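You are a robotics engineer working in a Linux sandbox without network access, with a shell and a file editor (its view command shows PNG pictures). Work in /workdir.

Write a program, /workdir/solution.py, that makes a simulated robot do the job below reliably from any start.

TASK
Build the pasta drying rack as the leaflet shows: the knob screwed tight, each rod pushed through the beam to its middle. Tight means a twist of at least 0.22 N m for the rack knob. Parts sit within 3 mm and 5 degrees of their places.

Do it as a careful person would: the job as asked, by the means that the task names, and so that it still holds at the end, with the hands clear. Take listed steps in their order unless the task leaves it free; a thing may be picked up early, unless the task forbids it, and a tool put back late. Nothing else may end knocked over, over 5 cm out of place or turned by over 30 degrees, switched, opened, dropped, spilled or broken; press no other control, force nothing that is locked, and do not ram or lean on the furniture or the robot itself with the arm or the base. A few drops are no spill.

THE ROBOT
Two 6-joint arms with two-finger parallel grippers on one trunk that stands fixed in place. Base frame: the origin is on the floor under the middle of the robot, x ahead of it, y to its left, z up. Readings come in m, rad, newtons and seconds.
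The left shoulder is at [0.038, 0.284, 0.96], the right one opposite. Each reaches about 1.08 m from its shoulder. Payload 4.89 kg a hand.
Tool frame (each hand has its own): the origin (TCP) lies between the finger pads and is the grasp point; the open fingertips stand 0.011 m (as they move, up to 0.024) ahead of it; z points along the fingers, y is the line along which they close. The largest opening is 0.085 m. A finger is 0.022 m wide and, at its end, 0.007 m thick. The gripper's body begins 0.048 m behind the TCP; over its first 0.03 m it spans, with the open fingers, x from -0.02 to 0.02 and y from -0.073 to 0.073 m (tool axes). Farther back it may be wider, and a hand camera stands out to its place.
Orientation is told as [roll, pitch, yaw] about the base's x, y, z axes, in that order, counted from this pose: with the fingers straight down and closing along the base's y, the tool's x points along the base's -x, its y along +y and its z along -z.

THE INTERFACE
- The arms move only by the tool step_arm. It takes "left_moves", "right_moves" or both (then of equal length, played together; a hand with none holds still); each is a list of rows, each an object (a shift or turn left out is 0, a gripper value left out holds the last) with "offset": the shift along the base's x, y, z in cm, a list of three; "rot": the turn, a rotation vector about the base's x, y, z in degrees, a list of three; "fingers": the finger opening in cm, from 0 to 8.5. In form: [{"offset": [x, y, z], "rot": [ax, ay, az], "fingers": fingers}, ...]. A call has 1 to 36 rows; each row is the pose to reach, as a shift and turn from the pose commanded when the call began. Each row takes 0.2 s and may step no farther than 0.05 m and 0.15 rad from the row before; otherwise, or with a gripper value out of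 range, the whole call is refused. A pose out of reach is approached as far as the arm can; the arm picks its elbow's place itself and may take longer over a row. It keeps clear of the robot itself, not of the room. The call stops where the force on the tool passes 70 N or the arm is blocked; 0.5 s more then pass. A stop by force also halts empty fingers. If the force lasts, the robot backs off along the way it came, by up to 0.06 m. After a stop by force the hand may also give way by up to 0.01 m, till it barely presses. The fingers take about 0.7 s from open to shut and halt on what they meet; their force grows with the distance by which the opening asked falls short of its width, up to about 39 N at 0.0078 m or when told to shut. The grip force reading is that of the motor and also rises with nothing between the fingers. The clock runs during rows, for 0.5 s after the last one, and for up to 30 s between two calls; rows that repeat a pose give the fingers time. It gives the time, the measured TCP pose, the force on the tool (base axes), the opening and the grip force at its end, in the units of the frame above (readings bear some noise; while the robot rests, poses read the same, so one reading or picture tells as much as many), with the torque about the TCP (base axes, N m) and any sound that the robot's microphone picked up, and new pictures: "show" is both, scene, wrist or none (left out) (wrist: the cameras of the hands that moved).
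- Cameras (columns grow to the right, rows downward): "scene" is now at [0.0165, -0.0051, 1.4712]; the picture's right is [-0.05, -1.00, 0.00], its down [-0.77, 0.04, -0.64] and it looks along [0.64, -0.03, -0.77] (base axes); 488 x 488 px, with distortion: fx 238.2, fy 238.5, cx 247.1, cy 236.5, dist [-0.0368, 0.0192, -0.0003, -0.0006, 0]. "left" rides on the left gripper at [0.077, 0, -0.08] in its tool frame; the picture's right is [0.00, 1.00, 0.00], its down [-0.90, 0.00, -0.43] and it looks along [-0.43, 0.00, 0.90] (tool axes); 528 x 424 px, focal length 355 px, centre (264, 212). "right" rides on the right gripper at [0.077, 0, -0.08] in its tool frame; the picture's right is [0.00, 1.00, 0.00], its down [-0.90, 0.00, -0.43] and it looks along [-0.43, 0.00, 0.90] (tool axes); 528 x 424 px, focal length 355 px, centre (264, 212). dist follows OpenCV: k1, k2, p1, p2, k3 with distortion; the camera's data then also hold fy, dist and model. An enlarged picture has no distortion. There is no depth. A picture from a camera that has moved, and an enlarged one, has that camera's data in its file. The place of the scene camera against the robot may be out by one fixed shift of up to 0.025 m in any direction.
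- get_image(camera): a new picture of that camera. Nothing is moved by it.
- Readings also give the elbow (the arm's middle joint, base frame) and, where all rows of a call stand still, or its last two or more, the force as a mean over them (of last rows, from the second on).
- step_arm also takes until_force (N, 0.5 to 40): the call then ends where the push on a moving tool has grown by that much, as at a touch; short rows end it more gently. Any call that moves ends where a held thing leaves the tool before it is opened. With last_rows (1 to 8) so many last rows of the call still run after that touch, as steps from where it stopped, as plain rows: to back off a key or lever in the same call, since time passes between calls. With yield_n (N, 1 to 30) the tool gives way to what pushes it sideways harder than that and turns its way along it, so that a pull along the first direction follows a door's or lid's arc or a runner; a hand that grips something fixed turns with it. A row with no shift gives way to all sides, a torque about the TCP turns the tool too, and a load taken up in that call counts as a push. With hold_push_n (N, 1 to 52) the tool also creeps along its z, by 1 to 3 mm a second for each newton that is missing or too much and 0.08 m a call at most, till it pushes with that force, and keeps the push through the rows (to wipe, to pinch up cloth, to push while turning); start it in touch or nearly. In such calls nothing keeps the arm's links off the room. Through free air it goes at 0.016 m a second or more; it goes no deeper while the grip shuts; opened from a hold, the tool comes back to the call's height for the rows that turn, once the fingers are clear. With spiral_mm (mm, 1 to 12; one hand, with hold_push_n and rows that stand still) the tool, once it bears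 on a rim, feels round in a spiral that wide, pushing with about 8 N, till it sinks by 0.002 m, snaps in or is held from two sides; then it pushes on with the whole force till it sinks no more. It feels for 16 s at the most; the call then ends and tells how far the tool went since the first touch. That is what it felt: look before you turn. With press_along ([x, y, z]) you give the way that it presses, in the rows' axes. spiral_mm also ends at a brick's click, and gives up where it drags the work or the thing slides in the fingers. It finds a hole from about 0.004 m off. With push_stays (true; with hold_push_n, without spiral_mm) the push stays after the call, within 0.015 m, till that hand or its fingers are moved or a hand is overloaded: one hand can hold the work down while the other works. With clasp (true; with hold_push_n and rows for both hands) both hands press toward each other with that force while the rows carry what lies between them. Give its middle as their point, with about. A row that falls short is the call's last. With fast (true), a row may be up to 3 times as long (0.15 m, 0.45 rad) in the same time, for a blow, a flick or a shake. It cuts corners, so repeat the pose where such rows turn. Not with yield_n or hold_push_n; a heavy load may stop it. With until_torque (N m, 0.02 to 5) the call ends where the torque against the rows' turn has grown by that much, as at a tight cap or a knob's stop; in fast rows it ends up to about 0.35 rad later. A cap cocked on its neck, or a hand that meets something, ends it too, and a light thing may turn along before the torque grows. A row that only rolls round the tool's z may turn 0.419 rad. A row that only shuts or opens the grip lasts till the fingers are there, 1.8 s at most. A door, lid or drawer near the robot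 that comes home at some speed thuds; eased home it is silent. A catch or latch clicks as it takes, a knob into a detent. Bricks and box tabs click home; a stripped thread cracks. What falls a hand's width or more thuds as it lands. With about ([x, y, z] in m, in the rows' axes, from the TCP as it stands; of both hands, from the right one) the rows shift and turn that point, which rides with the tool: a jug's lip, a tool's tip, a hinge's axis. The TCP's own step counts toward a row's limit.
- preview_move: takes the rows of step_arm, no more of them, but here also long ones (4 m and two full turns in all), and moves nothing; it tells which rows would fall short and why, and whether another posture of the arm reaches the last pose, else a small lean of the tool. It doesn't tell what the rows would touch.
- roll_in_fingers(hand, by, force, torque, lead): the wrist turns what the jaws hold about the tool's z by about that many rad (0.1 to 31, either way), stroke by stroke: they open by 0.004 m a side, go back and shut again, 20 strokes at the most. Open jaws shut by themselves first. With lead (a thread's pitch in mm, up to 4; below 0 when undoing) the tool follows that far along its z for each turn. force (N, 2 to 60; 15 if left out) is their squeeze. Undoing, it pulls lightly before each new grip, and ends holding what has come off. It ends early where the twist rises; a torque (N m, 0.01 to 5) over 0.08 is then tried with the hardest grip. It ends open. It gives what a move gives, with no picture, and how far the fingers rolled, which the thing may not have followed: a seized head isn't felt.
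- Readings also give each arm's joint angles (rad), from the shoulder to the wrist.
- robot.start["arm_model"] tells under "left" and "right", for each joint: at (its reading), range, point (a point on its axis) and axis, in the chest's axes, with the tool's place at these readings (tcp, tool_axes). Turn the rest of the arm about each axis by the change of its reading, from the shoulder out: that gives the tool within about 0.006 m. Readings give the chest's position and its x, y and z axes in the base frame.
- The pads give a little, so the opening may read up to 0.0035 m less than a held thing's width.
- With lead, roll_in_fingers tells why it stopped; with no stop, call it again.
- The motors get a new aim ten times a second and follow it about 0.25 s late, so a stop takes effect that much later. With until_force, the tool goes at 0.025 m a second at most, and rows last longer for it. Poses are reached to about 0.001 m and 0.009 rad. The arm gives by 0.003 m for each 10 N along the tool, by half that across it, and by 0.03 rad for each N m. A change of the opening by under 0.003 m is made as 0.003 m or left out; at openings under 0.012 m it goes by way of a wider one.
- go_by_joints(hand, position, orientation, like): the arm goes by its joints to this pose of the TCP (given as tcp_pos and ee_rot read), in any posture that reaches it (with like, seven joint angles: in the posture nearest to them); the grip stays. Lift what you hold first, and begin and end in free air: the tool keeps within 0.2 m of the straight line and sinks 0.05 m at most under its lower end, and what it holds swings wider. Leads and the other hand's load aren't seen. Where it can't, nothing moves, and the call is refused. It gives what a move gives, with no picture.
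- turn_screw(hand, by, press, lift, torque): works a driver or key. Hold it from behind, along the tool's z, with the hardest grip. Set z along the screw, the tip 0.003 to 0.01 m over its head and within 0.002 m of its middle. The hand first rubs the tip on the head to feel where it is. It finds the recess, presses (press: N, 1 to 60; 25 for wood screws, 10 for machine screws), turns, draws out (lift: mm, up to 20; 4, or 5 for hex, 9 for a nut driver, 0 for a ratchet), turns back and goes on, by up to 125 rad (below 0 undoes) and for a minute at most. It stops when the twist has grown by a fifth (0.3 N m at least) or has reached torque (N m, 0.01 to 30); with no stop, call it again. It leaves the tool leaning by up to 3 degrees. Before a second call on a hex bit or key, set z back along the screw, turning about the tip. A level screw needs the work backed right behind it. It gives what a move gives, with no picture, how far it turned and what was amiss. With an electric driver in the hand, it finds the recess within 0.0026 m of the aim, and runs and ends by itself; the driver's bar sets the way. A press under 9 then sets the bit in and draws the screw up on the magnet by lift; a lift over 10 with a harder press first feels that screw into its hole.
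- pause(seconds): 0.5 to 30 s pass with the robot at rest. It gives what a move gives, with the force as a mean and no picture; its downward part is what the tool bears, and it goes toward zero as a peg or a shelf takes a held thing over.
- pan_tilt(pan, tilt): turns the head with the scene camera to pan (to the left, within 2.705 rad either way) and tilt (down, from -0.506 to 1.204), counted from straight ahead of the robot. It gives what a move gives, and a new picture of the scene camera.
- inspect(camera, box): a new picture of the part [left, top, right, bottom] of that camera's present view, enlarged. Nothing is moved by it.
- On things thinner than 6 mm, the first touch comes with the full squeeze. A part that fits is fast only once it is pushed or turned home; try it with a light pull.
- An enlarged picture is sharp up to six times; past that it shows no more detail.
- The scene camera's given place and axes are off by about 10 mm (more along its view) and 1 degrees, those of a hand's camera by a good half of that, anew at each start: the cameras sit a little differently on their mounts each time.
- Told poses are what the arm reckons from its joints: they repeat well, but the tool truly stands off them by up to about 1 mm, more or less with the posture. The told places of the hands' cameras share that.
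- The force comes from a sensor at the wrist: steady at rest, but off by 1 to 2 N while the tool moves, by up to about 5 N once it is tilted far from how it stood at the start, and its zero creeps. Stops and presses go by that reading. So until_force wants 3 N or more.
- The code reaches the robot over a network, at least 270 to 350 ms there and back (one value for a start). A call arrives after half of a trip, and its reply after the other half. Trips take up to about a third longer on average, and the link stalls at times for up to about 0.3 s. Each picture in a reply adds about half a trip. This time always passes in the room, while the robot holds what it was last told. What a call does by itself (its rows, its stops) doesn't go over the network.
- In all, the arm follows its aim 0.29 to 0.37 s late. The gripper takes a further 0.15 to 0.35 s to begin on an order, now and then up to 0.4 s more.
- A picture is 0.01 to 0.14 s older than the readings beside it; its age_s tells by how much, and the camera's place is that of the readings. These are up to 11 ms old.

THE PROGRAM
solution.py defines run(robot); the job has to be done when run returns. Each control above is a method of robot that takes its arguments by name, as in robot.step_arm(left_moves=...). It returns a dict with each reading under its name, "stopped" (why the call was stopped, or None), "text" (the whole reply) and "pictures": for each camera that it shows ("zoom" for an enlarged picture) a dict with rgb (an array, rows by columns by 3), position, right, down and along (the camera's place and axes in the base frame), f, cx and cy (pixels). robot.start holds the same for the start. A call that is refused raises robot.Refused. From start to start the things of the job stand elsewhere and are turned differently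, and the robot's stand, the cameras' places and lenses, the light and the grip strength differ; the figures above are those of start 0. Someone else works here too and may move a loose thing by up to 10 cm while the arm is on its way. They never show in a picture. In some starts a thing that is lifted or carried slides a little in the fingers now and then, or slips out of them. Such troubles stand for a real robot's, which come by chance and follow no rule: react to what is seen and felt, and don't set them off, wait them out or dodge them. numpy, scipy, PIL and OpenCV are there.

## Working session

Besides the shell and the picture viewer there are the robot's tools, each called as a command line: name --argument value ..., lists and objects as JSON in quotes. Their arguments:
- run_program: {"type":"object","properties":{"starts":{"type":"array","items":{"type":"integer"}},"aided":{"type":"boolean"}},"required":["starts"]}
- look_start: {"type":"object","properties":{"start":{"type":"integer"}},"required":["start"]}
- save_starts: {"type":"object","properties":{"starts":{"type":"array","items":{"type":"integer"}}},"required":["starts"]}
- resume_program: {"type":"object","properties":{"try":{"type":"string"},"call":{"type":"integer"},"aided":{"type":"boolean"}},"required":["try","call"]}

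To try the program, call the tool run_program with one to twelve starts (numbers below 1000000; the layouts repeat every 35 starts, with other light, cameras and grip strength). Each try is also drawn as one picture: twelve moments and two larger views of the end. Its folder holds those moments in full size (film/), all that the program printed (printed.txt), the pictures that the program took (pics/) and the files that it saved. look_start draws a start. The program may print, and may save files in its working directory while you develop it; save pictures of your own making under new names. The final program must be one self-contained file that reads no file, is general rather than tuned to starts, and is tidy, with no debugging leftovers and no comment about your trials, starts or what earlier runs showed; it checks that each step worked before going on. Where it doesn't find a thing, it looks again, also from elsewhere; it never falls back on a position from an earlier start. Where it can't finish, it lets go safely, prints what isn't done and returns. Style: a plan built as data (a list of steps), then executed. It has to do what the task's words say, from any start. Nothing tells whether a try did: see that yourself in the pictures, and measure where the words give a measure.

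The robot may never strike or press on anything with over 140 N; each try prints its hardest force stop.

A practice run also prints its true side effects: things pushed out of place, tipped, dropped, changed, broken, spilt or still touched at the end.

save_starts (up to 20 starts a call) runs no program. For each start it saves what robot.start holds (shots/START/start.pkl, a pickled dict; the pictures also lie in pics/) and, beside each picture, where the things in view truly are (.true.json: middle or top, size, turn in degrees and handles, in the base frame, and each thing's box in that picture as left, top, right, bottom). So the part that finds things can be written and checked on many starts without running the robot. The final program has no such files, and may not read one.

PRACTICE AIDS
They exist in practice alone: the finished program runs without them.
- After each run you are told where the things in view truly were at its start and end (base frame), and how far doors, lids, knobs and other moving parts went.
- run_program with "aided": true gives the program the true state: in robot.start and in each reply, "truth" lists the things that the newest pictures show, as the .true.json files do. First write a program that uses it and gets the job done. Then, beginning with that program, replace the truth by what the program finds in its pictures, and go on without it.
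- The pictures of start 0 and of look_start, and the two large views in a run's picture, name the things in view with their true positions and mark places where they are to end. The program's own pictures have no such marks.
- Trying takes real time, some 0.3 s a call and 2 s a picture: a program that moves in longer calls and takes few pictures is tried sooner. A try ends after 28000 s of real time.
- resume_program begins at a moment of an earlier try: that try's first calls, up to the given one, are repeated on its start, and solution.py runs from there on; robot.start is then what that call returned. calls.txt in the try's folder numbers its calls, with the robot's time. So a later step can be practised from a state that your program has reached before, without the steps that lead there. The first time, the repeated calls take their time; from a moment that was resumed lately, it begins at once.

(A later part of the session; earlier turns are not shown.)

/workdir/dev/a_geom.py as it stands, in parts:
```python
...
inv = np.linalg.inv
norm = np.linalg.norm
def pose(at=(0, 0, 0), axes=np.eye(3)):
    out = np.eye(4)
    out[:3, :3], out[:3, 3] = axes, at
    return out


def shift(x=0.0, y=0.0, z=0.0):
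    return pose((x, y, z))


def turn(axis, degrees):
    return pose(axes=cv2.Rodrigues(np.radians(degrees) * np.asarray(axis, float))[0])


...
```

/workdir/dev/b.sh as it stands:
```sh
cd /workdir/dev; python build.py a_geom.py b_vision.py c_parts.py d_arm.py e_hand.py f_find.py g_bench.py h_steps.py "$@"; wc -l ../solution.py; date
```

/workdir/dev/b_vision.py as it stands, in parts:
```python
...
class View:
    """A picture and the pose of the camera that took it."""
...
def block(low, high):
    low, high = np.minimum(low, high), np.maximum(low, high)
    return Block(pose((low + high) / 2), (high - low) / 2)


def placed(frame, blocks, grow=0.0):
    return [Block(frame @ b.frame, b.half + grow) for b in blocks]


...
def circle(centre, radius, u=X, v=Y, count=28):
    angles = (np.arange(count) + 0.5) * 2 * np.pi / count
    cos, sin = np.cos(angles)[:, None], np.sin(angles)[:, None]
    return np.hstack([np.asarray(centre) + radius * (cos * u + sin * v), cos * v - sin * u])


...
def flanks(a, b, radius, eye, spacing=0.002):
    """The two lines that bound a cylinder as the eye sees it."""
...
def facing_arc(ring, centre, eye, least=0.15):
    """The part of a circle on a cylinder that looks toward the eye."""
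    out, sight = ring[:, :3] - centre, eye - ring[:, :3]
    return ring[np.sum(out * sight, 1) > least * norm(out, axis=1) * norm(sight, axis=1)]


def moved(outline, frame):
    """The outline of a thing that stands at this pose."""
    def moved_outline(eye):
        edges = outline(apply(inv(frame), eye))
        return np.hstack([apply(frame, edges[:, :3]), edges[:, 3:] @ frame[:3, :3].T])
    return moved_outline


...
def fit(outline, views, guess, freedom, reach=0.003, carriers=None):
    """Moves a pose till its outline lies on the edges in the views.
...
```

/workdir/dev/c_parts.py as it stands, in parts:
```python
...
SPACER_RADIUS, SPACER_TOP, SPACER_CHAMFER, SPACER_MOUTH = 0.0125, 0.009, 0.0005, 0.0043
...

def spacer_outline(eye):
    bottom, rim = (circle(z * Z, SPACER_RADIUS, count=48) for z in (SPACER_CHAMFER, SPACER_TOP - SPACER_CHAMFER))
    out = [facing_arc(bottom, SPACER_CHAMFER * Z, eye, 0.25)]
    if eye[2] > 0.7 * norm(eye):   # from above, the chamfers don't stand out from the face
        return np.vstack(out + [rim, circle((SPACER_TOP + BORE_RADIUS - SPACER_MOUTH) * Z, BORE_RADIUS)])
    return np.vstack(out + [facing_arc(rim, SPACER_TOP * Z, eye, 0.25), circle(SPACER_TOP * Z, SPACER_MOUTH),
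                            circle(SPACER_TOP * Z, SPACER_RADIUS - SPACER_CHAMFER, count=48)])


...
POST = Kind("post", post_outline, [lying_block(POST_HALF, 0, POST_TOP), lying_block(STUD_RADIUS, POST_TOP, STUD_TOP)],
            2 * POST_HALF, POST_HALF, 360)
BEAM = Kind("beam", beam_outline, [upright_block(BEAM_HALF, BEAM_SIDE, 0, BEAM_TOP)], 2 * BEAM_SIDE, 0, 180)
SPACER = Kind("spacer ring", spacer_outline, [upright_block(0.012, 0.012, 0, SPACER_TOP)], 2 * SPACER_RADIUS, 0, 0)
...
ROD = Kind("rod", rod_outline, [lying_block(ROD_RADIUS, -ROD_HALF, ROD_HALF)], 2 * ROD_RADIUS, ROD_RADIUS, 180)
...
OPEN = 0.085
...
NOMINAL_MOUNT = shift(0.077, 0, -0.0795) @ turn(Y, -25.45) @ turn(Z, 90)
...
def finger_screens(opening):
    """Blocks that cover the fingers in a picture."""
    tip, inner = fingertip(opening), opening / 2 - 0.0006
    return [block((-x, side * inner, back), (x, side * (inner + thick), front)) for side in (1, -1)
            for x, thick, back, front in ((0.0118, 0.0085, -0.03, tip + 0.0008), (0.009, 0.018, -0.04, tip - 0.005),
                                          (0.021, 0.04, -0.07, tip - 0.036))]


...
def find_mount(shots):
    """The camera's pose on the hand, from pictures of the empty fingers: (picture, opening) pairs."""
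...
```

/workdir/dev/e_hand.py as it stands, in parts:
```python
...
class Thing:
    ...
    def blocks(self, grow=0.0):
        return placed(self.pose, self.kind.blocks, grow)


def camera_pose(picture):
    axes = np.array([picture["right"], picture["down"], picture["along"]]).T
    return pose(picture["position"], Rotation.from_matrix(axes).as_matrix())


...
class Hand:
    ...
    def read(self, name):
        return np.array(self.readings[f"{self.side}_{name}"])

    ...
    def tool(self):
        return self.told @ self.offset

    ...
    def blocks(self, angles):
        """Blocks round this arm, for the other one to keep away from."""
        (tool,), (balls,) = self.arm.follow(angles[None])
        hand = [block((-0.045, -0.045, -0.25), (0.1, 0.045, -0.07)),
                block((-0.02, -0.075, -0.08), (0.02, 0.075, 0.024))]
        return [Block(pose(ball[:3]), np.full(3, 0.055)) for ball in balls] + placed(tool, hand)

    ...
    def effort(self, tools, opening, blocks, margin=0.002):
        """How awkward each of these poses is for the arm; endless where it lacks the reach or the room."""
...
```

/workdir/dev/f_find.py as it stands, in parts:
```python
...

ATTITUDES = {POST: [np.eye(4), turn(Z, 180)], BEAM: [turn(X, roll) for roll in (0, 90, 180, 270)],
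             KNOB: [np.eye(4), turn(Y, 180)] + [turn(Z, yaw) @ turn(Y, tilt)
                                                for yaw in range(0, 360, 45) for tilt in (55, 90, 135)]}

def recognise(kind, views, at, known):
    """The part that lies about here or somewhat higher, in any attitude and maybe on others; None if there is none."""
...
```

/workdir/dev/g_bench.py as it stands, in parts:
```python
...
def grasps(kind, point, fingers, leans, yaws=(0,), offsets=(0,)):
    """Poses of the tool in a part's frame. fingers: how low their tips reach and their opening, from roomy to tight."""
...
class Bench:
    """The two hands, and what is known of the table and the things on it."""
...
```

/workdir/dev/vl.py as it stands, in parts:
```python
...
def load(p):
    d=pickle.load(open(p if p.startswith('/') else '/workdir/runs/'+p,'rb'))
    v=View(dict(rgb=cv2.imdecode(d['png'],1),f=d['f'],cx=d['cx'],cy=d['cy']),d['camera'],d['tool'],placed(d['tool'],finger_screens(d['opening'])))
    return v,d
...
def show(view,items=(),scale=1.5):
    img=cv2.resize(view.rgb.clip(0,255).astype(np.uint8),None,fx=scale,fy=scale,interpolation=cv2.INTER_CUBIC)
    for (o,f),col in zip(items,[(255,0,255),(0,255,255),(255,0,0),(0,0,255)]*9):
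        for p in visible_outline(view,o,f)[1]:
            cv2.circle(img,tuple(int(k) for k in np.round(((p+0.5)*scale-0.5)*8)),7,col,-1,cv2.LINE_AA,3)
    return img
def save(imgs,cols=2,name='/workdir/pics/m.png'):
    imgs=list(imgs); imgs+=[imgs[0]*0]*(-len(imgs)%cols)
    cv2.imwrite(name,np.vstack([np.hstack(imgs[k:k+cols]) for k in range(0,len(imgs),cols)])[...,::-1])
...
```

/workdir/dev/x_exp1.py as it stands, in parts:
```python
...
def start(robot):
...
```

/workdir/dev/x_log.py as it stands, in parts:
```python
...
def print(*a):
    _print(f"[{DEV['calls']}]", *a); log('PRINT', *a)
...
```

```bash
cd /workdir/runs; cat 029_start26/printed.txt | tail -12; ls 029_start26/pics/*.png | tail -50 | xargs -n1 basename | tr '\n' ' '; echo; ls 029_start27/pics/*.png | xargs -n1 basename | tr '\n' ' '; cat 029_start27/pics/$(ls 029_start27/pics | grep json | tail -1); cat ../dev/pm.py; cat ../dev/vl.py; cat ../dev/x_log.py; cat ../dev/x_drop.py ../dev/x_keys.py
```

```text
set the base on the site: the base slipped out of the fingers
push the second outer rod to its middle: the rod slipped out of the fingers
push the second outer rod to its middle: neither hand can move the rod
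push the second outer rod to its middle: neither hand can move the rod
push the second outer rod to its middle: neither hand can move the rod
push the second outer rod to its middle: neither hand can move the rod
push the second outer rod to its middle: neither hand can move the rod
Not done: push the second outer rod to its middle; check all rods; square the beam to the base; take the hands away
260_zoom.png 276_right.png 279_zoom.png 285_right.png 288_right.png 290_right.png 291_zoom.png 308_right.png 310_zoom.png 315_right.png 318_right.png 320_right.png 321_zoom.png 338_right.png 340_zoom.png 345_right.png 348_right.png 350_right.png 351_zoom.png 366_right.png 368_zoom.png 373_right.png 375_right.png 378_right.png 379_zoom.png 393_right.png 402_right.png 404_zoom.png 409_right.png 417_right.png 420_left.png 422_left.png 427_right.png 429_right.png 432_zoom.png 435_right.png 438_left.png 440_left.png 444_right.png 447_left.png 449_left.png 452_right.png 455_left.png 457_left.png 460_right.png 464_left.png 466_left.png 469_right.png 472_left.png 474_left.png 
000_left.png 000_right.png 000_scene.png 005_left.png 008_zoom.png 010_zoom.png 013_left.png 018_right.png 021_zoom.png 023_zoom.png 026_right.png 028_right.png 032_left.png 035_left.png 041_right.png 047_left.png 053_left.png 056_left.png 064_left.png 071_left.png 075_left.png 087_right.png 093_right.png 095_right.png 101_right.png 108_left.png 113_left.png 117_left.png 119_left.png 120_zoom.png 128_left.png 134_left.png 136_left.png 138_zoom.png 140_zoom.png 143_left.png 146_left.png 151_zoom.png 156_zoom.png 161_right.png 164_left.png 167_left.png 169_zoom.png 171_zoom.png 173_zoom.png 176_zoom.png 178_zoom.png 180_zoom.png 185_zoom.png 187_zoom.png 189_zoom.png 191_zoom.png 196_zoom.png 198_zoom.png 201_left.png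 204_left.png 207_right.png 209_right.png 213_zoom.png 216_zoom.png 220_right.png 223_left.png 225_left.png 227_zoom.png 229_zoom.png 232_zoom.png 234_zoom.png 236_zoom.png 238_zoom.png 243_zoom.png 245_zoom.png 249_zoom.png 251_zoom.png 256_zoom.png 258_zoom.png 262_left.png 264_left.png 268_right.png 270_right.png 273_zoom.png 275_zoom.png 279_right.png 282_left.png 284_left.png 286_zoom.png 288_zoom.png 290_zoom.png 293_zoom.png 295_zoom.png 297_zoom.png 301_zoom.png 303_zoom.png 308_zoom.png 310_zoom.png 314_left.png 316_left.png 319_right.png 322_right.png 326_zoom.png 328_zoom.png 332_right.png 336_left.png 338_left.png 340_zoom.png 342_zoom.png 344_zoom.png 346_zoom.png 348_zoom.png 350_zoom.png 352_zoom.png 355_zoom.png 359_zoom.png 361_zoom.png 365_zoom.png 367_zoom.png 370_left.png 372_left.png 375_right.png 377_right.png 379_right.png 382_left.png 384_left.png 386_zoom.png 388_zoom.png 391_zoom.png 393_zoom.png 395_zoom.png 397_zoom.png 399_zoom.png 401_zoom.png 404_zoom.png 407_zoom.png 412_zoom.png 414_zoom.png 418_left.png 420_left.png 423_right.png 425_right.png 429_zoom.png 431_zoom.png 434_zoom.png 436_zoom.png 438_right.png 441_left.png 443_left.png 445_zoom.png 447_zoom.png 449_zoom.png 452_zoom.png 454_zoom.png 456_zoom.png 460_zoom.png 462_zoom.png 466_zoom.png 468_zoom.png 472_zoom.png 474_zoom.png 477_left.png 479_left.png 482_right.png 484_right.png {"position": [0.7811, -0.258, 1.1842], "right": [-0.6433, 0.7656, 0.0014], "down": [0.624, 0.5232, 0.5804], "along": [0.4436, 0.3742, -0.8143], "f": 355.1, "cx": 264.0, "cy": 212.0, "age_s": 0.086}import sys,pickle
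from PIL import Image, ImageDraw
out=sys.argv[1]; cols=int(sys.argv[2]); sc=float(sys.argv[3]); fs=sys.argv[4:]
ims=[Image.fromarray(pickle.load(open(f,'rb'))['pic']['rgb']) if f.endswith('pkl') else Image.open(f).convert('RGB') for f in fs]
ims=[i.resize((int(i.size[0]*sc),int(i.size[1]*sc)),Image.LANCZOS) for i in ims]
w=max(i.size[0] for i in ims); h=max(i.size[1] for i in ims)
M=Image.new('RGB',(w*cols,h*((len(ims)+cols-1)//cols)))
for k,i in enumerate(ims):
    ImageDraw.Draw(i).text((2,2),fs[k].split('/')[-1],fill=(255,0,255))
    M.paste(i,((k%cols)*w,(k//cols)*h))
M.save(out)
"""loads the program's names and saved views"""
import sys,os,pickle,time,glob
G=globals(); exec(compile(''.join(open(f'/workdir/dev/{f}.py').read() for f in 'a_geom b_vision c_parts d_arm e_hand f_find g_bench h_steps'.split()),'sol','exec'),G)
np.set_printoptions(precision=3,suppress=True,linewidth=170)
KN={k.name:k for k in KINDS}
def load(p):
    d=pickle.load(open(p if p.startswith('/') else '/workdir/runs/'+p,'rb'))
    v=View(dict(rgb=cv2.imdecode(d['png'],1),f=d['f'],cx=d['cx'],cy=d['cy']),d['camera'],d['tool'],placed(d['tool'],finger_screens(d['opening'])))
    return v,d
def P6(T): return '%s %s'%(np.round(T[:3,3]*1000,1),np.round(np.degrees(rotvec(T)),1))
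def show(view,items=(),scale=1.5):
    img=cv2.resize(view.rgb.clip(0,255).astype(np.uint8),None,fx=scale,fy=scale,interpolation=cv2.INTER_CUBIC)
    for (o,f),col in zip(items,[(255,0,255),(0,255,255),(255,0,0),(0,0,255)]*9):
        for p in visible_outline(view,o,f)[1]:
            cv2.circle(img,tuple(int(k) for k in np.round(((p+0.5)*scale-0.5)*8)),7,col,-1,cv2.LINE_AA,3)
    return img
def save(imgs,cols=2,name='/workdir/pics/m.png'):
    imgs=list(imgs); imgs+=[imgs[0]*0]*(-len(imgs)%cols)
    cv2.imwrite(name,np.vstack([np.hstack(imgs[k:k+cols]) for k in range(0,len(imgs),cols)])[...,::-1])
def bench_at(p):
    st=pickle.load(open('/workdir/runs/'+p,'rb'))
    class R: start=st['readings']
    b=Bench(R); b.top,b.edges,b.back,b.rack=(st[k] for k in('top','edges','back','rack'))
    b.built,b.loose=[SEATS[k] for k in st['built']],[Thing(KN[n],q) for n,q in st['loose']]
    for s,h in b.hands.items():
        h.__dict__.update(st['hands'][s]); h.held=KN.get(h.held)
        if h.lens: h.lens['rgb']=np.zeros(h.lens['rgb'],np.uint8)
    return b


# ---- dev harness
import pickle, time, os
np.set_printoptions(precision=4, suppress=True, linewidth=200)
DEV = dict(calls=0, pics=0, truth={}, rods=[], bench=None)
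KINDS_ = KINDS
def log(*a):
    with open('log.txt', 'a') as f: _print(f"[{DEV['calls']}]", *a, file=f)
def P6(T):
    return 'mm %s deg %s' % (np.round(T[:3, 3] * 1000, 1), np.round(np.degrees(rotvec(T)), 1))
_print = print
def print(*a):
    _print(f"[{DEV['calls']}]", *a); log('PRINT', *a)
_call = Hand.call
def call(self, control, **kw):
    r = _call(self, control, **kw)
    DEV['calls'] += 1
    if control not in ('get_image', 'inspect'):
        opts = ' '.join(f"{k[:11]}={len(v) if 'moves' in k else v}" for k, v in kw.items())
        extra = [l for l in r['text'].split('\n') if not l.startswith(('left_', 'right_', 'clock', 'chest', 'head', 'truth', 'left joints', 'right joints', 'stopped'))]
        log('   ', control, opts, 't', r.get('clock'), 'at', self.read('tcp_pos'), 'F', self.read('mean force') if control == 'pause' else self.read('wrist_force'), 'M', self.read('torque'), 'o', self.read('opening'), self.read('grip_force'), (r['stopped'] or '')[:110], *extra)
    for t in r.get('truth') or []:
        now = (np.array(t['centre']), t['yaw'], t['tilt'])
        olds = DEV['truth'].setdefault(t['name'], [])
        if not any(norm(o[0] - now[0]) < 0.0015 and abs(wrap(o[1] - now[1])) < 3 and abs(o[2] - now[2]) < 2 for o in olds):
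            log('TRUE', t['name'], t['centre'], t['yaw'], t['tilt'])
            DEV['truth'][t['name']] = (olds if t['name'] == 'drying rod' else []) + [now]
    DEV['last'] = r.get('truth')
    return r
Hand.call = call
def draw(view, outline, frame, img, col, scale):
    for p in visible_outline(view, outline, frame)[1]:
        cv2.circle(img, tuple(int(k) for k in np.round(((p + 0.5) * scale - 0.5) * 8)), 6, col, -1, cv2.LINE_AA, 3)
_track = track
def track(outline, views, guess, freedom, reach, moves, carriers=None):
    import sys
    f = _track(outline, views, guess, freedom, reach, moves, carriers)
    v = views[-1]; c = carriers[-1] if carriers else np.eye(4)
    img = cv2.resize(v.rgb.clip(0, 255).astype(np.uint8), None, fx=1.5, fy=1.5, interpolation=cv2.INTER_CUBIC)
    draw(v, outline, c @ guess, img, (0, 255, 255), 1.5); draw(v, outline, c @ f.pose, img, (255, 0, 255), 1.5)
    DEV['pics'] += 1
    who = sys._getframe(1)
    if who.f_code.co_name in ('sought', '<genexpr>', '<listcomp>'): return f
    what = outline.__name__[:-8]
    name = f"f{DEV['calls']:03d}_{DEV['pics']:03d}_{who.f_code.co_name}_{what[:6].strip()}"
    cv2.imwrite(name + '.jpg', img[..., ::-1])
    log('  fit', name, 'S %.2f W %.2f' % (f.support, f.weakest), f.count, 'moved', P6(inv(guess) @ f.pose), '' if carriers else 'at %s %.1f' % (np.round(f.pose[:3, 3], 4), heading(f.pose[:, 0])))
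    return f
_find_grip = find_grip
def find_grip(kind, grip, views):
    f = _find_grip(kind, grip, views); v = views[-1]
    img = cv2.resize(v.rgb.clip(0, 255).astype(np.uint8), None, fx=1.5, fy=1.5, interpolation=cv2.INTER_CUBIC)
    draw(v, kind.outline, v.tool @ grip, img, (0, 255, 255), 1.5); draw(v, kind.outline, v.tool @ f.pose @ grip, img, (255, 0, 255), 1.5)
    DEV['pics'] += 1
    name = f"f{DEV['calls']:03d}_{DEV['pics']:03d}_regard_{kind.name[:6].strip()}"
    cv2.imwrite(name + '.jpg', img[..., ::-1])
    log('  fit', name, 'S %.2f W %.2f' % (f.support, f.weakest), f.count, 'moved', P6(inv(PINCH) @ f.pose @ PINCH))
    return f
_look = Hand.look
def look(self, points=None):
    v = _look(self, points)
    b = DEV['bench']
    pickle.dump(dict(png=cv2.imencode('.png', v.rgb.astype(np.uint8))[1], f=v.f, cx=v.centre[0] + 0.5, cy=v.centre[1] + 0.5, camera=v.camera, tool=v.tool, opening=self.opening,
                     side=self.side, grip=self.grip, held=self.held and self.held.name, truth=DEV['last'], rack=b.rack, top=b.top, built=[SEATS.index(s) for s in b.built],
                     loose=[(t.kind.name, t.pose) for t in b.loose]), open(f"v{DEV['calls']:03d}.pkl", 'wb'))
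    return v
Hand.look = look
_find_mount = find_mount
def find_mount(shots):
    m, s = _find_mount(shots); log('mount S %.2f' % s, P6(inv(NOMINAL_MOUNT) @ m)); return m, s
_attempt = attempt
def attempt(robot, bench, step):
    DEV['bench'] = bench
    if DEV.get('skip'):
        DEV['skip'] -= 1
        return True
    log('STEP', step.title, 't', bench.hands['left'].readings['clock'])
    KN = lambda k: k and k.name
    pickle.dump(dict(step=step.title, top=bench.top, edges=bench.edges, back=bench.back, rack=bench.rack, built=[SEATS.index(s) for s in bench.built],
                     loose=[(t.kind.name, t.pose) for t in bench.loose], readings={k: v for k, v in bench.hands['left'].readings.items() if k not in ('pictures', 'truth')},
                     hands={s: dict(lens=h.lens and {k: (v.shape if k == 'rgb' else v) for k, v in h.lens.items()}, mount=h.mount, offset=h.offset, aim=h.aim, held=KN(h.held),
                                    grip=h.grip, home=h.home, way_out=h.way_out, steadying=h.steadying) for s, h in bench.hands.items()}), open(f"ck{DEV['calls']:03d}.pkl", 'wb'))
    return _attempt(robot, bench, step)
_stock = Bench.take_stock
def take_stock(self, views):
    m = _stock(self, views)
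    log('stock', 'top %.4f' % self.top, 'missing', [k.name for k in KINDS_ if self.lacking(k)], *['%s %s %d;' % (t.kind.name, np.round(t.pose[:3, 3], 3), heading(t.pose[:, 0])) for t in self.loose]); return m
Bench.take_stock = take_stock
_take = take
def take(bench, pick):
    log('take', pick.thing.kind.name, pick.side, 'cost %.1f' % pick.cost, 'opening', pick.grasp.opening, 'spin', P6(pick.spin), 'goal', pick.goal is not None and P6(pick.goal))
    return _take(bench, pick)
_let_go = Hand.let_go
def let_go(self, opening):
    b = DEV['bench']
    if self.held and b.built and b.built[-1].kind is self.held: log('let go', self.held.name, P6(inv(b.place(b.built[-1])) @ self.tool @ self.grip))
    return _let_go(self, opening)
Hand.let_go = let_go
_Bench = Bench
def restore(robot):
    import zlib, base64
    st = pickle.loads(zlib.decompress(base64.b64decode(STATE)))
    K = {k.name: k for k in (BASE, REST, BEAM, POST, ROD, KNOB, SPACER)}
    class R: start = {**st['readings'], **robot.start}
    b = _Bench(R)
    b.top, b.edges, b.back, b.rack = (st[k] for k in ('top', 'edges', 'back', 'rack'))
    b.built, b.loose = [SEATS[k] for k in st['built']], [Thing(K[n], p) for n, p in st['loose']]
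    for s, h in b.hands.items():
        h.__dict__.update(st['hands'][s], robot=robot)
        h.held = K.get(h.held)
        if h.lens: h.lens['rgb'] = np.zeros(h.lens['rgb'], np.uint8)
    DEV['bench'] = b
    return b, [s.title for s in PLAN].index(st['step'])
_run = run
def run(robot):
    global Bench
    if 'STATE' in globals():
        b, k = restore(robot)
        if 'experiment' in globals() and experiment(robot, b) is False: return
        Bench = lambda robot: b
        DEV['skip'] = k
    _run(robot)
_rod_offset = rod_offset
def rod_offset(views, place):
    o = _rod_offset(views, place); log('rod offset', o and round(o * 1000, 1)); return o

_recognise = recognise
def recognise(kind, views, at, known):
    t = _recognise(kind, views, at, known); imgs = []
    for v in views:
        img = cv2.resize(v.rgb.clip(0, 255).astype(np.uint8), None, fx=1.2, fy=1.2, interpolation=cv2.INTER_CUBIC)
        draw(v, kind.outline, t.pose if t else at, img, (255, 0, 255) if t else (0, 255, 255), 1.2); imgs.append(cv2.resize(img, (634, 509)))
    DEV['pics'] += 1
    name = f"f{DEV['calls']:03d}_{DEV['pics']:03d}_examine_{kind.name[:6].strip()}"
    cv2.imwrite(name + '.jpg', np.hstack(imgs)[..., ::-1])
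    m = t and t.blocks()[0].frame
    log('  examine', name, 'at', np.round((at @ kind.blocks[0].frame)[:3, 3], 3), round(heading(at[:, 0])), '->', t and ('mid', np.round(m[:3, 3], 4), 'x', np.round(m[:3, 0], 2), 'z', np.round(m[:3, 2], 2), 'flat', lies_flat(t, DEV['bench'].top)))
    return t


# ---- dev: the harness opens the fingers on purpose during some carries, to exercise the recovery
def run(robot, _run2=run):
    key = int(abs(robot.start['left_tcp_pos'][0] * 1e4 + robot.start['right_tcp_pos'][1] * 1e5))
    rng = np.random.default_rng(key + SALT)
    names = ['base', 'post', 'beam', 'spacer ring', 'knob', 'rod']
    todo = list(rng.choice(names, NDROPS, replace=False, p=np.array(WEIGHTS) / sum(WEIGHTS)))
    rod_turn = int(rng.integers(0, 3))
    log('DROPS', todo, rod_turn)
    play, travel = Hand.play, Hand.travel
    def travel2(self, goal, blocks, opening=None):
        b = DEV['bench']
        if not (self.held and self.held.name in todo and not DEV.get('busy') and (self.held is not ROD or len(b.built) >= 5 + rod_turn)):
            return travel(self, goal, blocks, opening)
        todo.remove(self.held.name)
        got, aim = [], self.aim
        Hand.play = lambda s, tools, opening=None, **o: got.extend(tools)
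        try: travel(self, goal, blocks, opening)
        finally: Hand.play = play
        self.aim = aim
        n = int(np.clip(rng.uniform(0.15, 1.15) * len(got), 4, len(got)))
        tools = (got + [got[-1]] * 4)[:max(n, 4)]
        if len(tools) > 26: self.play(tools[:-20]); tools = tools[-20:]
        way = [t @ inv(self.offset) for t in tools]
        rows = [{"offset": (100 * (to[:3, 3] - self.aim[:3, 3])).tolist(), "rot": np.degrees(rotvec(to @ inv(self.aim))).tolist()} for to in way]
        rows[-4]['fingers'] = 100 * (self.held.width + 0.006)
        self.call('step_arm', **{self.side + '_moves': rows})
        self.aim = self.told
        log('TOSS', self.held.name, 'from', np.round(self.tool[:3, 3], 3))
        self.set_fingers(0)
        self.check_load()
        return travel(self, goal, blocks, opening)
    Hand.travel = travel2
    del PLAN[[s.title for s in PLAN].index('tighten the knob') + (rod_turn + 2 if 'rod' in todo else 0):-1]
    _run2(robot)
SALT, NDROPS, WEIGHTS = 0, 3, (0.5, 1, 2, 1.5, 2, 1)
```

```bash
cd /workdir/runs; mkdir -p ../pics; python ../dev/pm.py ../pics/m.png 3 1 029_start26/pics/{402_right,409_right,417_right,427_right,429_right,432_zoom}.png;  python ../dev/pm.py ../pics/m2.png 4 0.75 029_start27/pics/{146_left,151_zoom,156_zoom,164_left,167_left,169_zoom,171_zoom,173_zoom,176_zoom,178_zoom,180_zoom,185_zoom}.png
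```

```text
(no output)
```

View /workdir/pics/m.png

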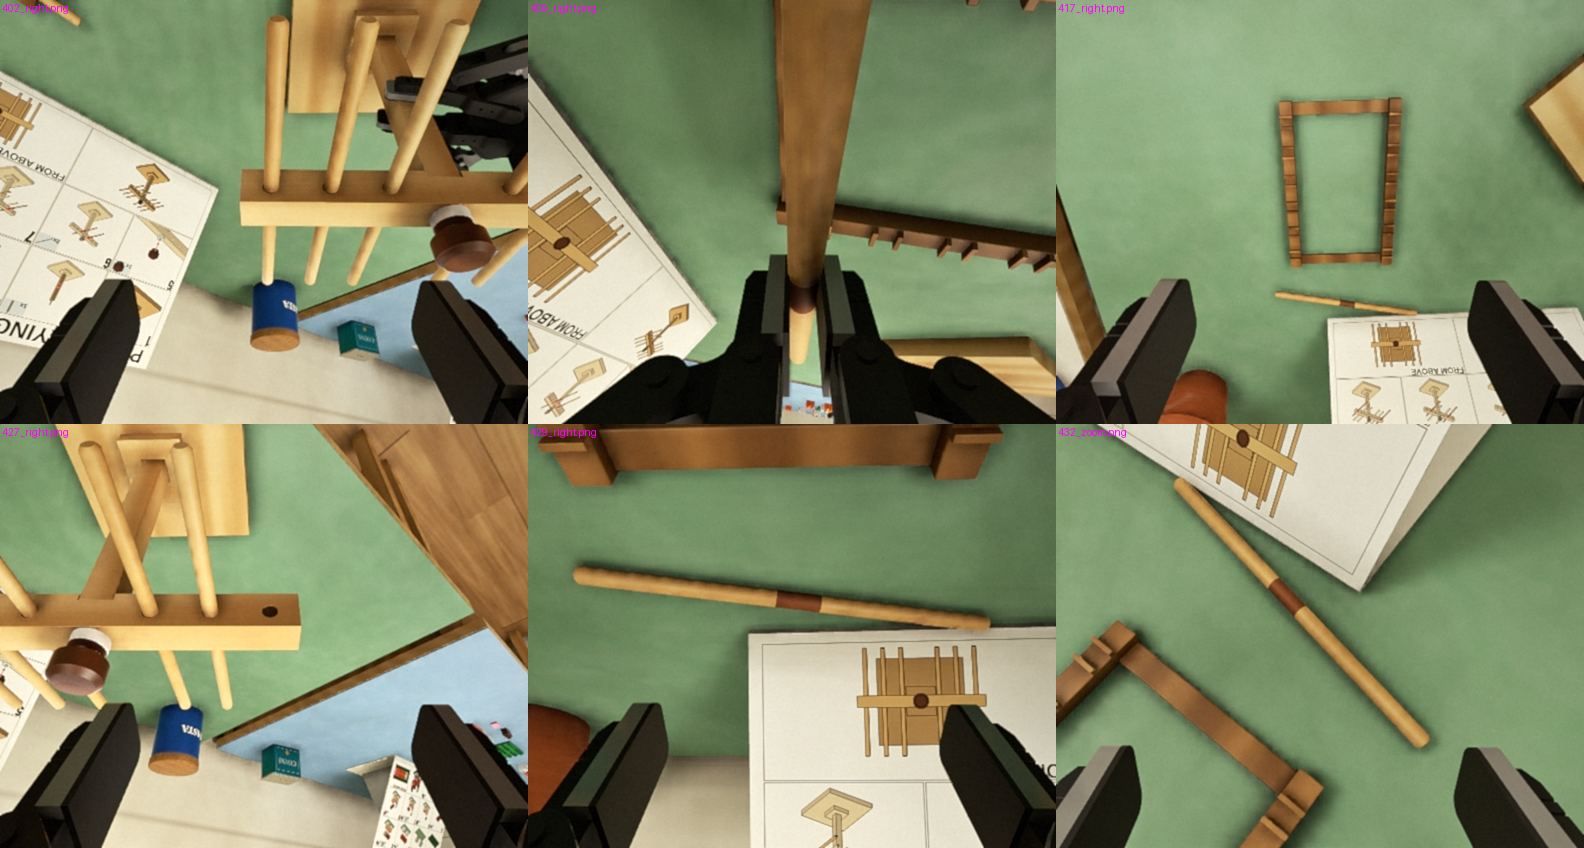

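View /workdir/pics/m2.png

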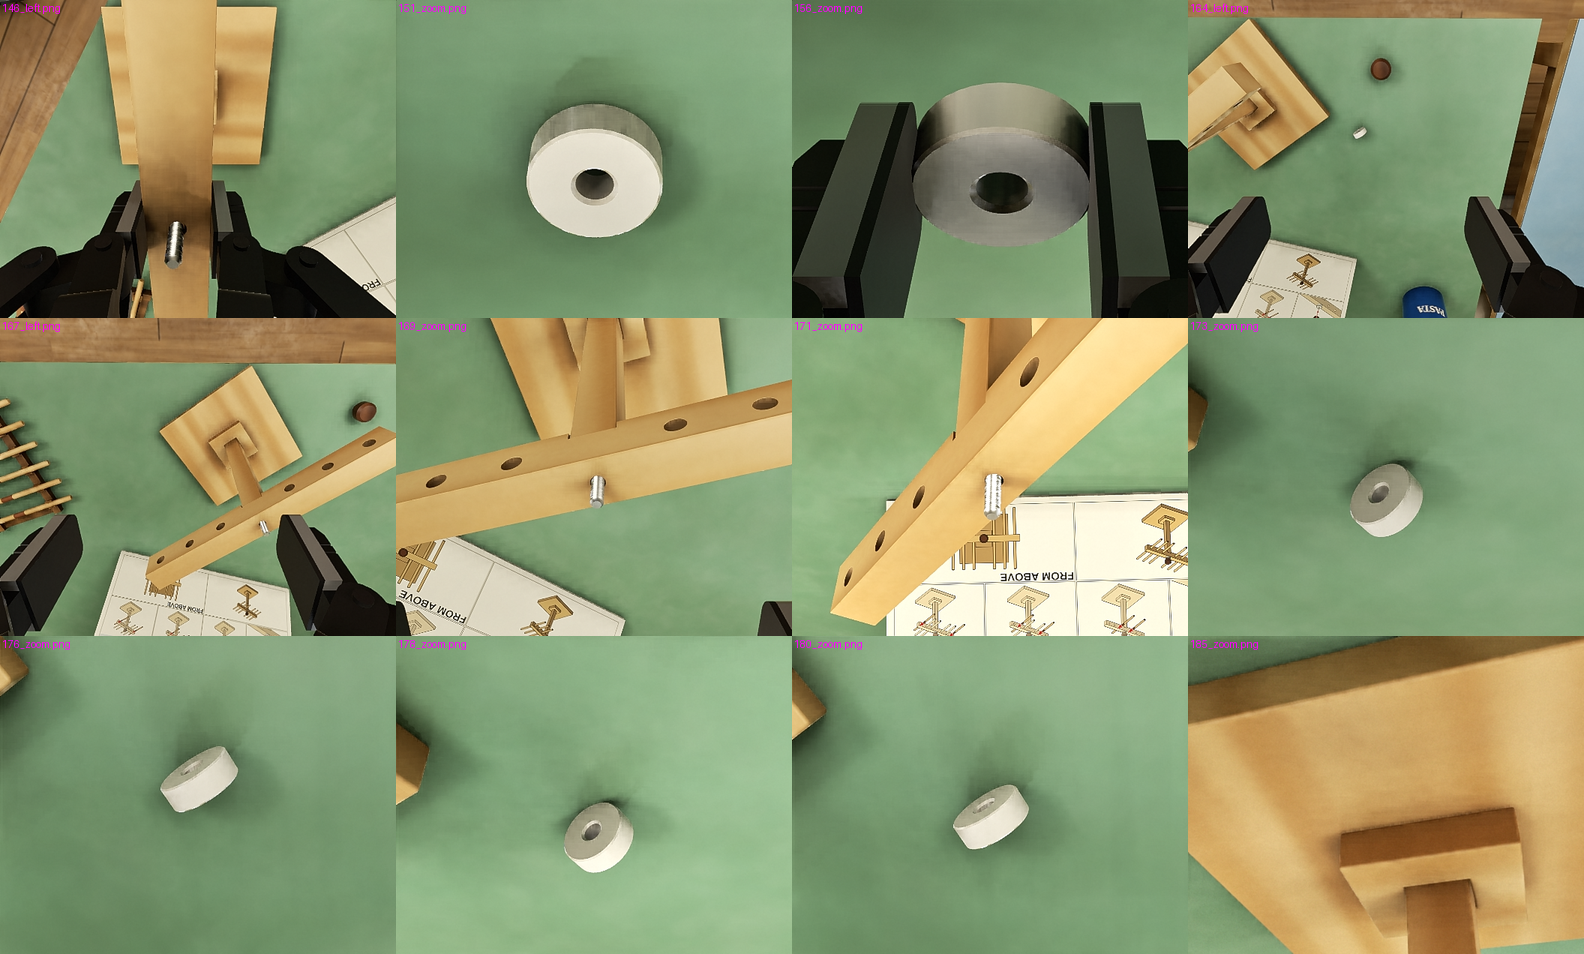

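```bash
cd /workdir/dev; export OMP_NUM_THREADS=1 OPENBLAS_NUM_THREADS=1; cat > t_far.py <<'E'
from vl import *
class R: start=pickle.load(open('/workdir/shots/0/start.pkl','rb'))
b=Bench(R); b.back=2; h=b.hands['right']
for y in (-0.28,-0.45,0.0):
  print('y',y)
  for lean in (0,15,30,45,55,60,65,70,75):
    row=[]
    for yaw in (0,30,-30,45,-45,60,-60):
      best=[]
      for flip in (0,1):
        g=grasps(ROD,0*X,[(-0.004,0.05)],(-lean if not flip else lean,),(0 if not flip else 180,))[0]
        xs=np.arange(0.8,1.3,0.005)
        places=np.array([shift(x,y,0.745)@turn(Z,yaw) for x in xs])
        e=h.effort(places@g.tool,0.05,[block((0.5,-1.2,0.6),(1.5,1.2,0.737))])
        best.append(xs[np.isfinite(e)].max() if np.isfinite(e).any() else 0)
      row.append('%.3f/%.3f'%tuple(best))
    print(lean,*row)
print(h.arm.low,h.arm.high)
E
python t_far.py; python - <<'E'
import json,glob
for f in sorted(glob.glob('/workdir/shots/*/pics/000_scene.true.json'))[:3]:
    print([t['name'] for t in json.load(open(f))['things']])
E
```

```text
y -0.28
0 0.960/0.000 0.960/0.960 0.960/0.960 0.960/0.960 0.960/0.960 0.960/0.960 0.960/0.960
15 1.030/0.000 1.025/1.025 1.015/1.015 1.015/1.015 1.000/1.000 1.005/1.005 0.985/0.985
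30 1.080/0.000 1.075/1.075 1.055/1.055 1.060/1.060 1.030/1.030 1.040/1.040 1.000/1.000
45 1.120/0.000 1.110/1.110 1.080/1.080 1.090/1.090 1.050/1.050 1.060/1.060 1.010/1.010
55 1.165/0.000 1.150/1.120 1.110/1.085 1.125/1.100 1.065/1.050 1.085/1.070 1.015/1.010
60 1.195/0.000 1.180/1.125 1.130/1.085 1.145/1.100 1.075/1.045 1.100/1.070 1.020/1.005
65 1.235/0.000 1.210/0.000 1.155/0.000 1.170/0.000 1.090/0.000 1.120/1.070 1.020/1.000
70 1.295/0.000 1.260/0.000 1.190/0.000 1.205/0.000 1.105/0.000 0.000/0.000 0.000/0.000
75 1.010/0.000 0.980/0.000 0.925/0.000 1.260/0.000 0.000/0.000 0.000/0.000 0.000/0.000
y -0.45
0 0.970/0.000 0.970/0.970 0.970/0.970 0.970/0.970 0.970/0.970 0.970/0.970 0.970/0.970
15 1.040/0.000 1.030/1.030 1.030/1.030 1.020/1.020 1.020/1.020 1.005/1.005 1.005/1.005
30 1.095/0.000 1.075/1.075 1.075/1.075 1.055/1.055 1.055/1.055 1.030/1.030 1.030/1.030
45 1.130/0.000 1.110/1.110 1.105/1.105 1.085/1.085 1.080/1.080 1.045/1.045 1.045/1.045
55 1.175/0.000 1.145/1.120 1.140/1.115 1.110/1.090 1.105/1.080 1.065/1.050 1.060/1.045
60 1.205/0.000 1.170/1.120 1.165/0.000 1.130/1.090 1.120/1.080 1.075/1.055 1.065/1.040
65 1.245/0.000 1.200/0.000 1.195/0.000 1.150/1.090 1.140/0.000 1.085/1.055 1.075/0.000
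70 1.295/0.000 1.240/0.000 1.240/0.000 1.180/0.000 1.165/0.000 0.865/0.000 1.085/0.000
75 1.010/0.000 1.265/0.000 0.930/0.000 0.000/0.000 1.140/0.000 0.915/0.000 0.000/0.000
y 0.0
0 0.870/0.870 0.870/0.000 0.870/0.870 0.870/0.870 0.870/0.870 0.870/0.870 0.870/0.870
15 0.935/0.935 0.945/0.000 0.910/0.910 0.940/0.940 0.890/0.890 0.930/0.930 0.870/0.870
30 0.990/0.990 1.005/0.000 0.945/0.945 0.995/0.995 0.910/0.910 0.980/0.980 0.870/0.870
45 1.025/0.935 1.045/0.000 0.960/0.960 1.035/1.035 0.915/0.915 1.015/1.015 0.860/0.860
55 1.070/0.825 1.090/0.000 0.980/0.960 1.075/1.045 0.920/0.915 1.050/1.025 0.840/0.850
60 1.100/0.000 1.125/0.000 0.990/0.955 1.105/1.045 0.920/0.910 1.070/1.025 0.820/0.840
65 1.140/0.000 1.165/0.000 1.005/0.000 1.140/0.000 0.925/0.905 1.095/0.000 0.000/0.835
70 1.195/0.000 1.225/0.000 1.025/0.000 1.190/0.000 0.000/0.000 1.130/0.000 0.000/0.000
75 0.945/0.000 0.940/0.000 0.000/0.000 0.890/0.000 0.000/0.000 0.000/0.000 0.000/0.000
[-2.927 -1.618  0.17  -1.112  0.27  -3.014] [2.927 1.915 2.822 4.725 2.872 3.014]
['pasta rack base', 'rack post', 'rack beam', 'spacer ring', 'drying rod', 'drying rod', 'drying rod', 'drying rod', 'drying rod', 'drying rod', 'rack knob']
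['pasta rack base', 'rack post', 'rack beam', 'spacer ring', 'drying rod', 'drying rod', 'drying rod', 'drying rod', 'drying rod', 'drying rod', 'rack knob', 'rod rest']
['pasta rack base', 'rack post', 'rack beam', 'drying rod', 'drying rod', 'drying rod', 'drying rod', 'drying rod', 'drying rod', 'rack knob', 'rod rest']
```

```bash
cd /workdir/dev; export OMP_NUM_THREADS=1 OPENBLAS_NUM_THREADS=1; cat ed.py; cat > /tmp/fix.py <<'E'
def sub(f,a,b):
    s=open(f).read(); assert s.count(a)==1,(f,a,s.count(a)); open(f,'w').write(s.replace(a,b))
sub('c_parts.py','''def spacer_outline(eye):
    bottom, rim''','''def spacer_outline(eye):
    if eye[2] < 0:
        return moved(spacer_outline, shift(z=SPACER_TOP) @ turn(X, 180))(eye)
    bottom, rim''')
sub('c_parts.py','''    return np.vstack(out + [facing_arc(rim, SPACER_TOP * Z, eye, 0.25), circle(SPACER_TOP * Z, SPACER_MOUTH),
                            circle(SPACER_TOP * Z, SPACER_RADIUS - SPACER_CHAMFER, count=48)])
''','''    if eye[2] < 0.55 * norm(eye):
        out.append(flanks(0 * Z, SPACER_TOP * Z, SPACER_RADIUS, eye, 0.001))
    out.append(facing_arc(rim, SPACER_TOP * Z, eye, 0.25))
    if eye[2] > 0.2 * norm(eye):
        out += [circle(SPACER_TOP * Z, SPACER_MOUTH), circle(SPACER_TOP * Z, SPACER_RADIUS - SPACER_CHAMFER, count=48)]
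    return np.vstack(out)
''')
sub('f_find.py','''ATTITUDES = {POST: [np.eye(4), turn(Z, 180)], BEAM: [turn(X, roll) for roll in (0, 90, 180, 270)],
''','''ATTITUDES = {POST: [np.eye(4), turn(Z, 180)], BEAM: [turn(X, roll) for roll in (0, 90, 180, 270)],
             SPACER: [np.eye(4)] + [turn(Z, yaw) @ turn(Y, tilt) for yaw in range(0, 180, 30) for tilt in (45, -45, 90)],
''')
E
python /tmp/fix.py; cat > cl.py <<'E'
"""views from the pictures of a clean run"""
from vl import *
import json
from PIL import Image
def pic(run,name):
    p=f'/workdir/runs/{run}/pics/{name}'; d=json.load(open(p+'.json')); d['rgb']=np.array(Image.open(p+'.png').convert('RGB')); return d
def names(run): return sorted(os.path.basename(p)[:-4] for p in glob.glob(f'/workdir/runs/{run}/pics/*.png'))
def mounts(run):
    c=f'/tmp/mounts_{run}.pkl'
    if not os.path.exists(c):
        n=names(run)[3:]
        pickle.dump({s:find_mount([(pic(run,q),o) for q,o in zip(n[k:k+4],(0.06,0.04,0.025,0.085))])[0] for s,k in(('left',0),('right',4))},open(c,'wb'))
    return pickle.load(open(c,'rb'))
def cv(run,name,side,opening=OPEN):
    d=pic(run,name); tool=camera_pose(d)@inv(NOMINAL_MOUNT)
    return View(d,tool@mounts(run)[side],tool,placed(tool,finger_screens(opening)))
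E
cat > t_edge.py <<'E'
from cl import *
run='029_start27'; imgs=[]
for pair in (('173_zoom','176_zoom'),('178_zoom','180_zoom'),('232_zoom','234_zoom'),('290_zoom','293_zoom')):
    vs=[cv(run,n,'left') for n in pair]; t0=time.time()
    t=recognise(SPACER,vs,shift(0.865,0.295,0.74),[])
    print(pair,t and (t.blocks()[0].frame[:3,3],t.pose[:3,2]),t and fit(SPACER.outline,vs,t.pose,(0.001,)*3+(2,2,2))[1:],time.time()-t0)
    imgs+=[show(v,[(SPACER.outline,t.pose)] if t else [],1.0) for v in vs]
save(imgs,4)
E
python t_edge.py
```

```text
def sub(p,old,new):
    s=open('/workdir/dev/'+p).read()
    assert s.count(old)==1,(p,s.count(old),old)
    open('/workdir/dev/'+p,'w').write(s.replace(old,new))
def between(p,a,b,new):
    s=open('/workdir/dev/'+p).read()
    assert s.count(a)==1,(p,s.count(a),a)
    i=s.index(a); j=s.index(b,i+1) if b else len(s)
    open('/workdir/dev/'+p,'w').write(s[:i]+new+s[j:])
('173_zoom', '176_zoom') (array([0.859, 0.289, 0.752]), array([ 0.854,  0.52 , -0.001])) (np.float32(0.8441211), np.float64(0.8870835285269014), 243) 3.974579095840454
('178_zoom', '180_zoom') (array([0.859, 0.29 , 0.751]), array([ 0.852,  0.524, -0.003])) (np.float32(0.84200835), np.float64(0.8710382503375124), 243) 3.868903875350952
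('232_zoom', '234_zoom') (array([0.859, 0.29 , 0.752]), array([0.855, 0.519, 0.   ])) (np.float32(0.82391286), np.float64(0.8452444582299675), 242) 3.8285276889801025
('290_zoom', '293_zoom') (array([0.859, 0.289, 0.751]), array([ 0.854,  0.52 , -0.001])) (np.float32(0.8334582), np.float64(0.8683149739771227), 243) 3.9788782596588135
```

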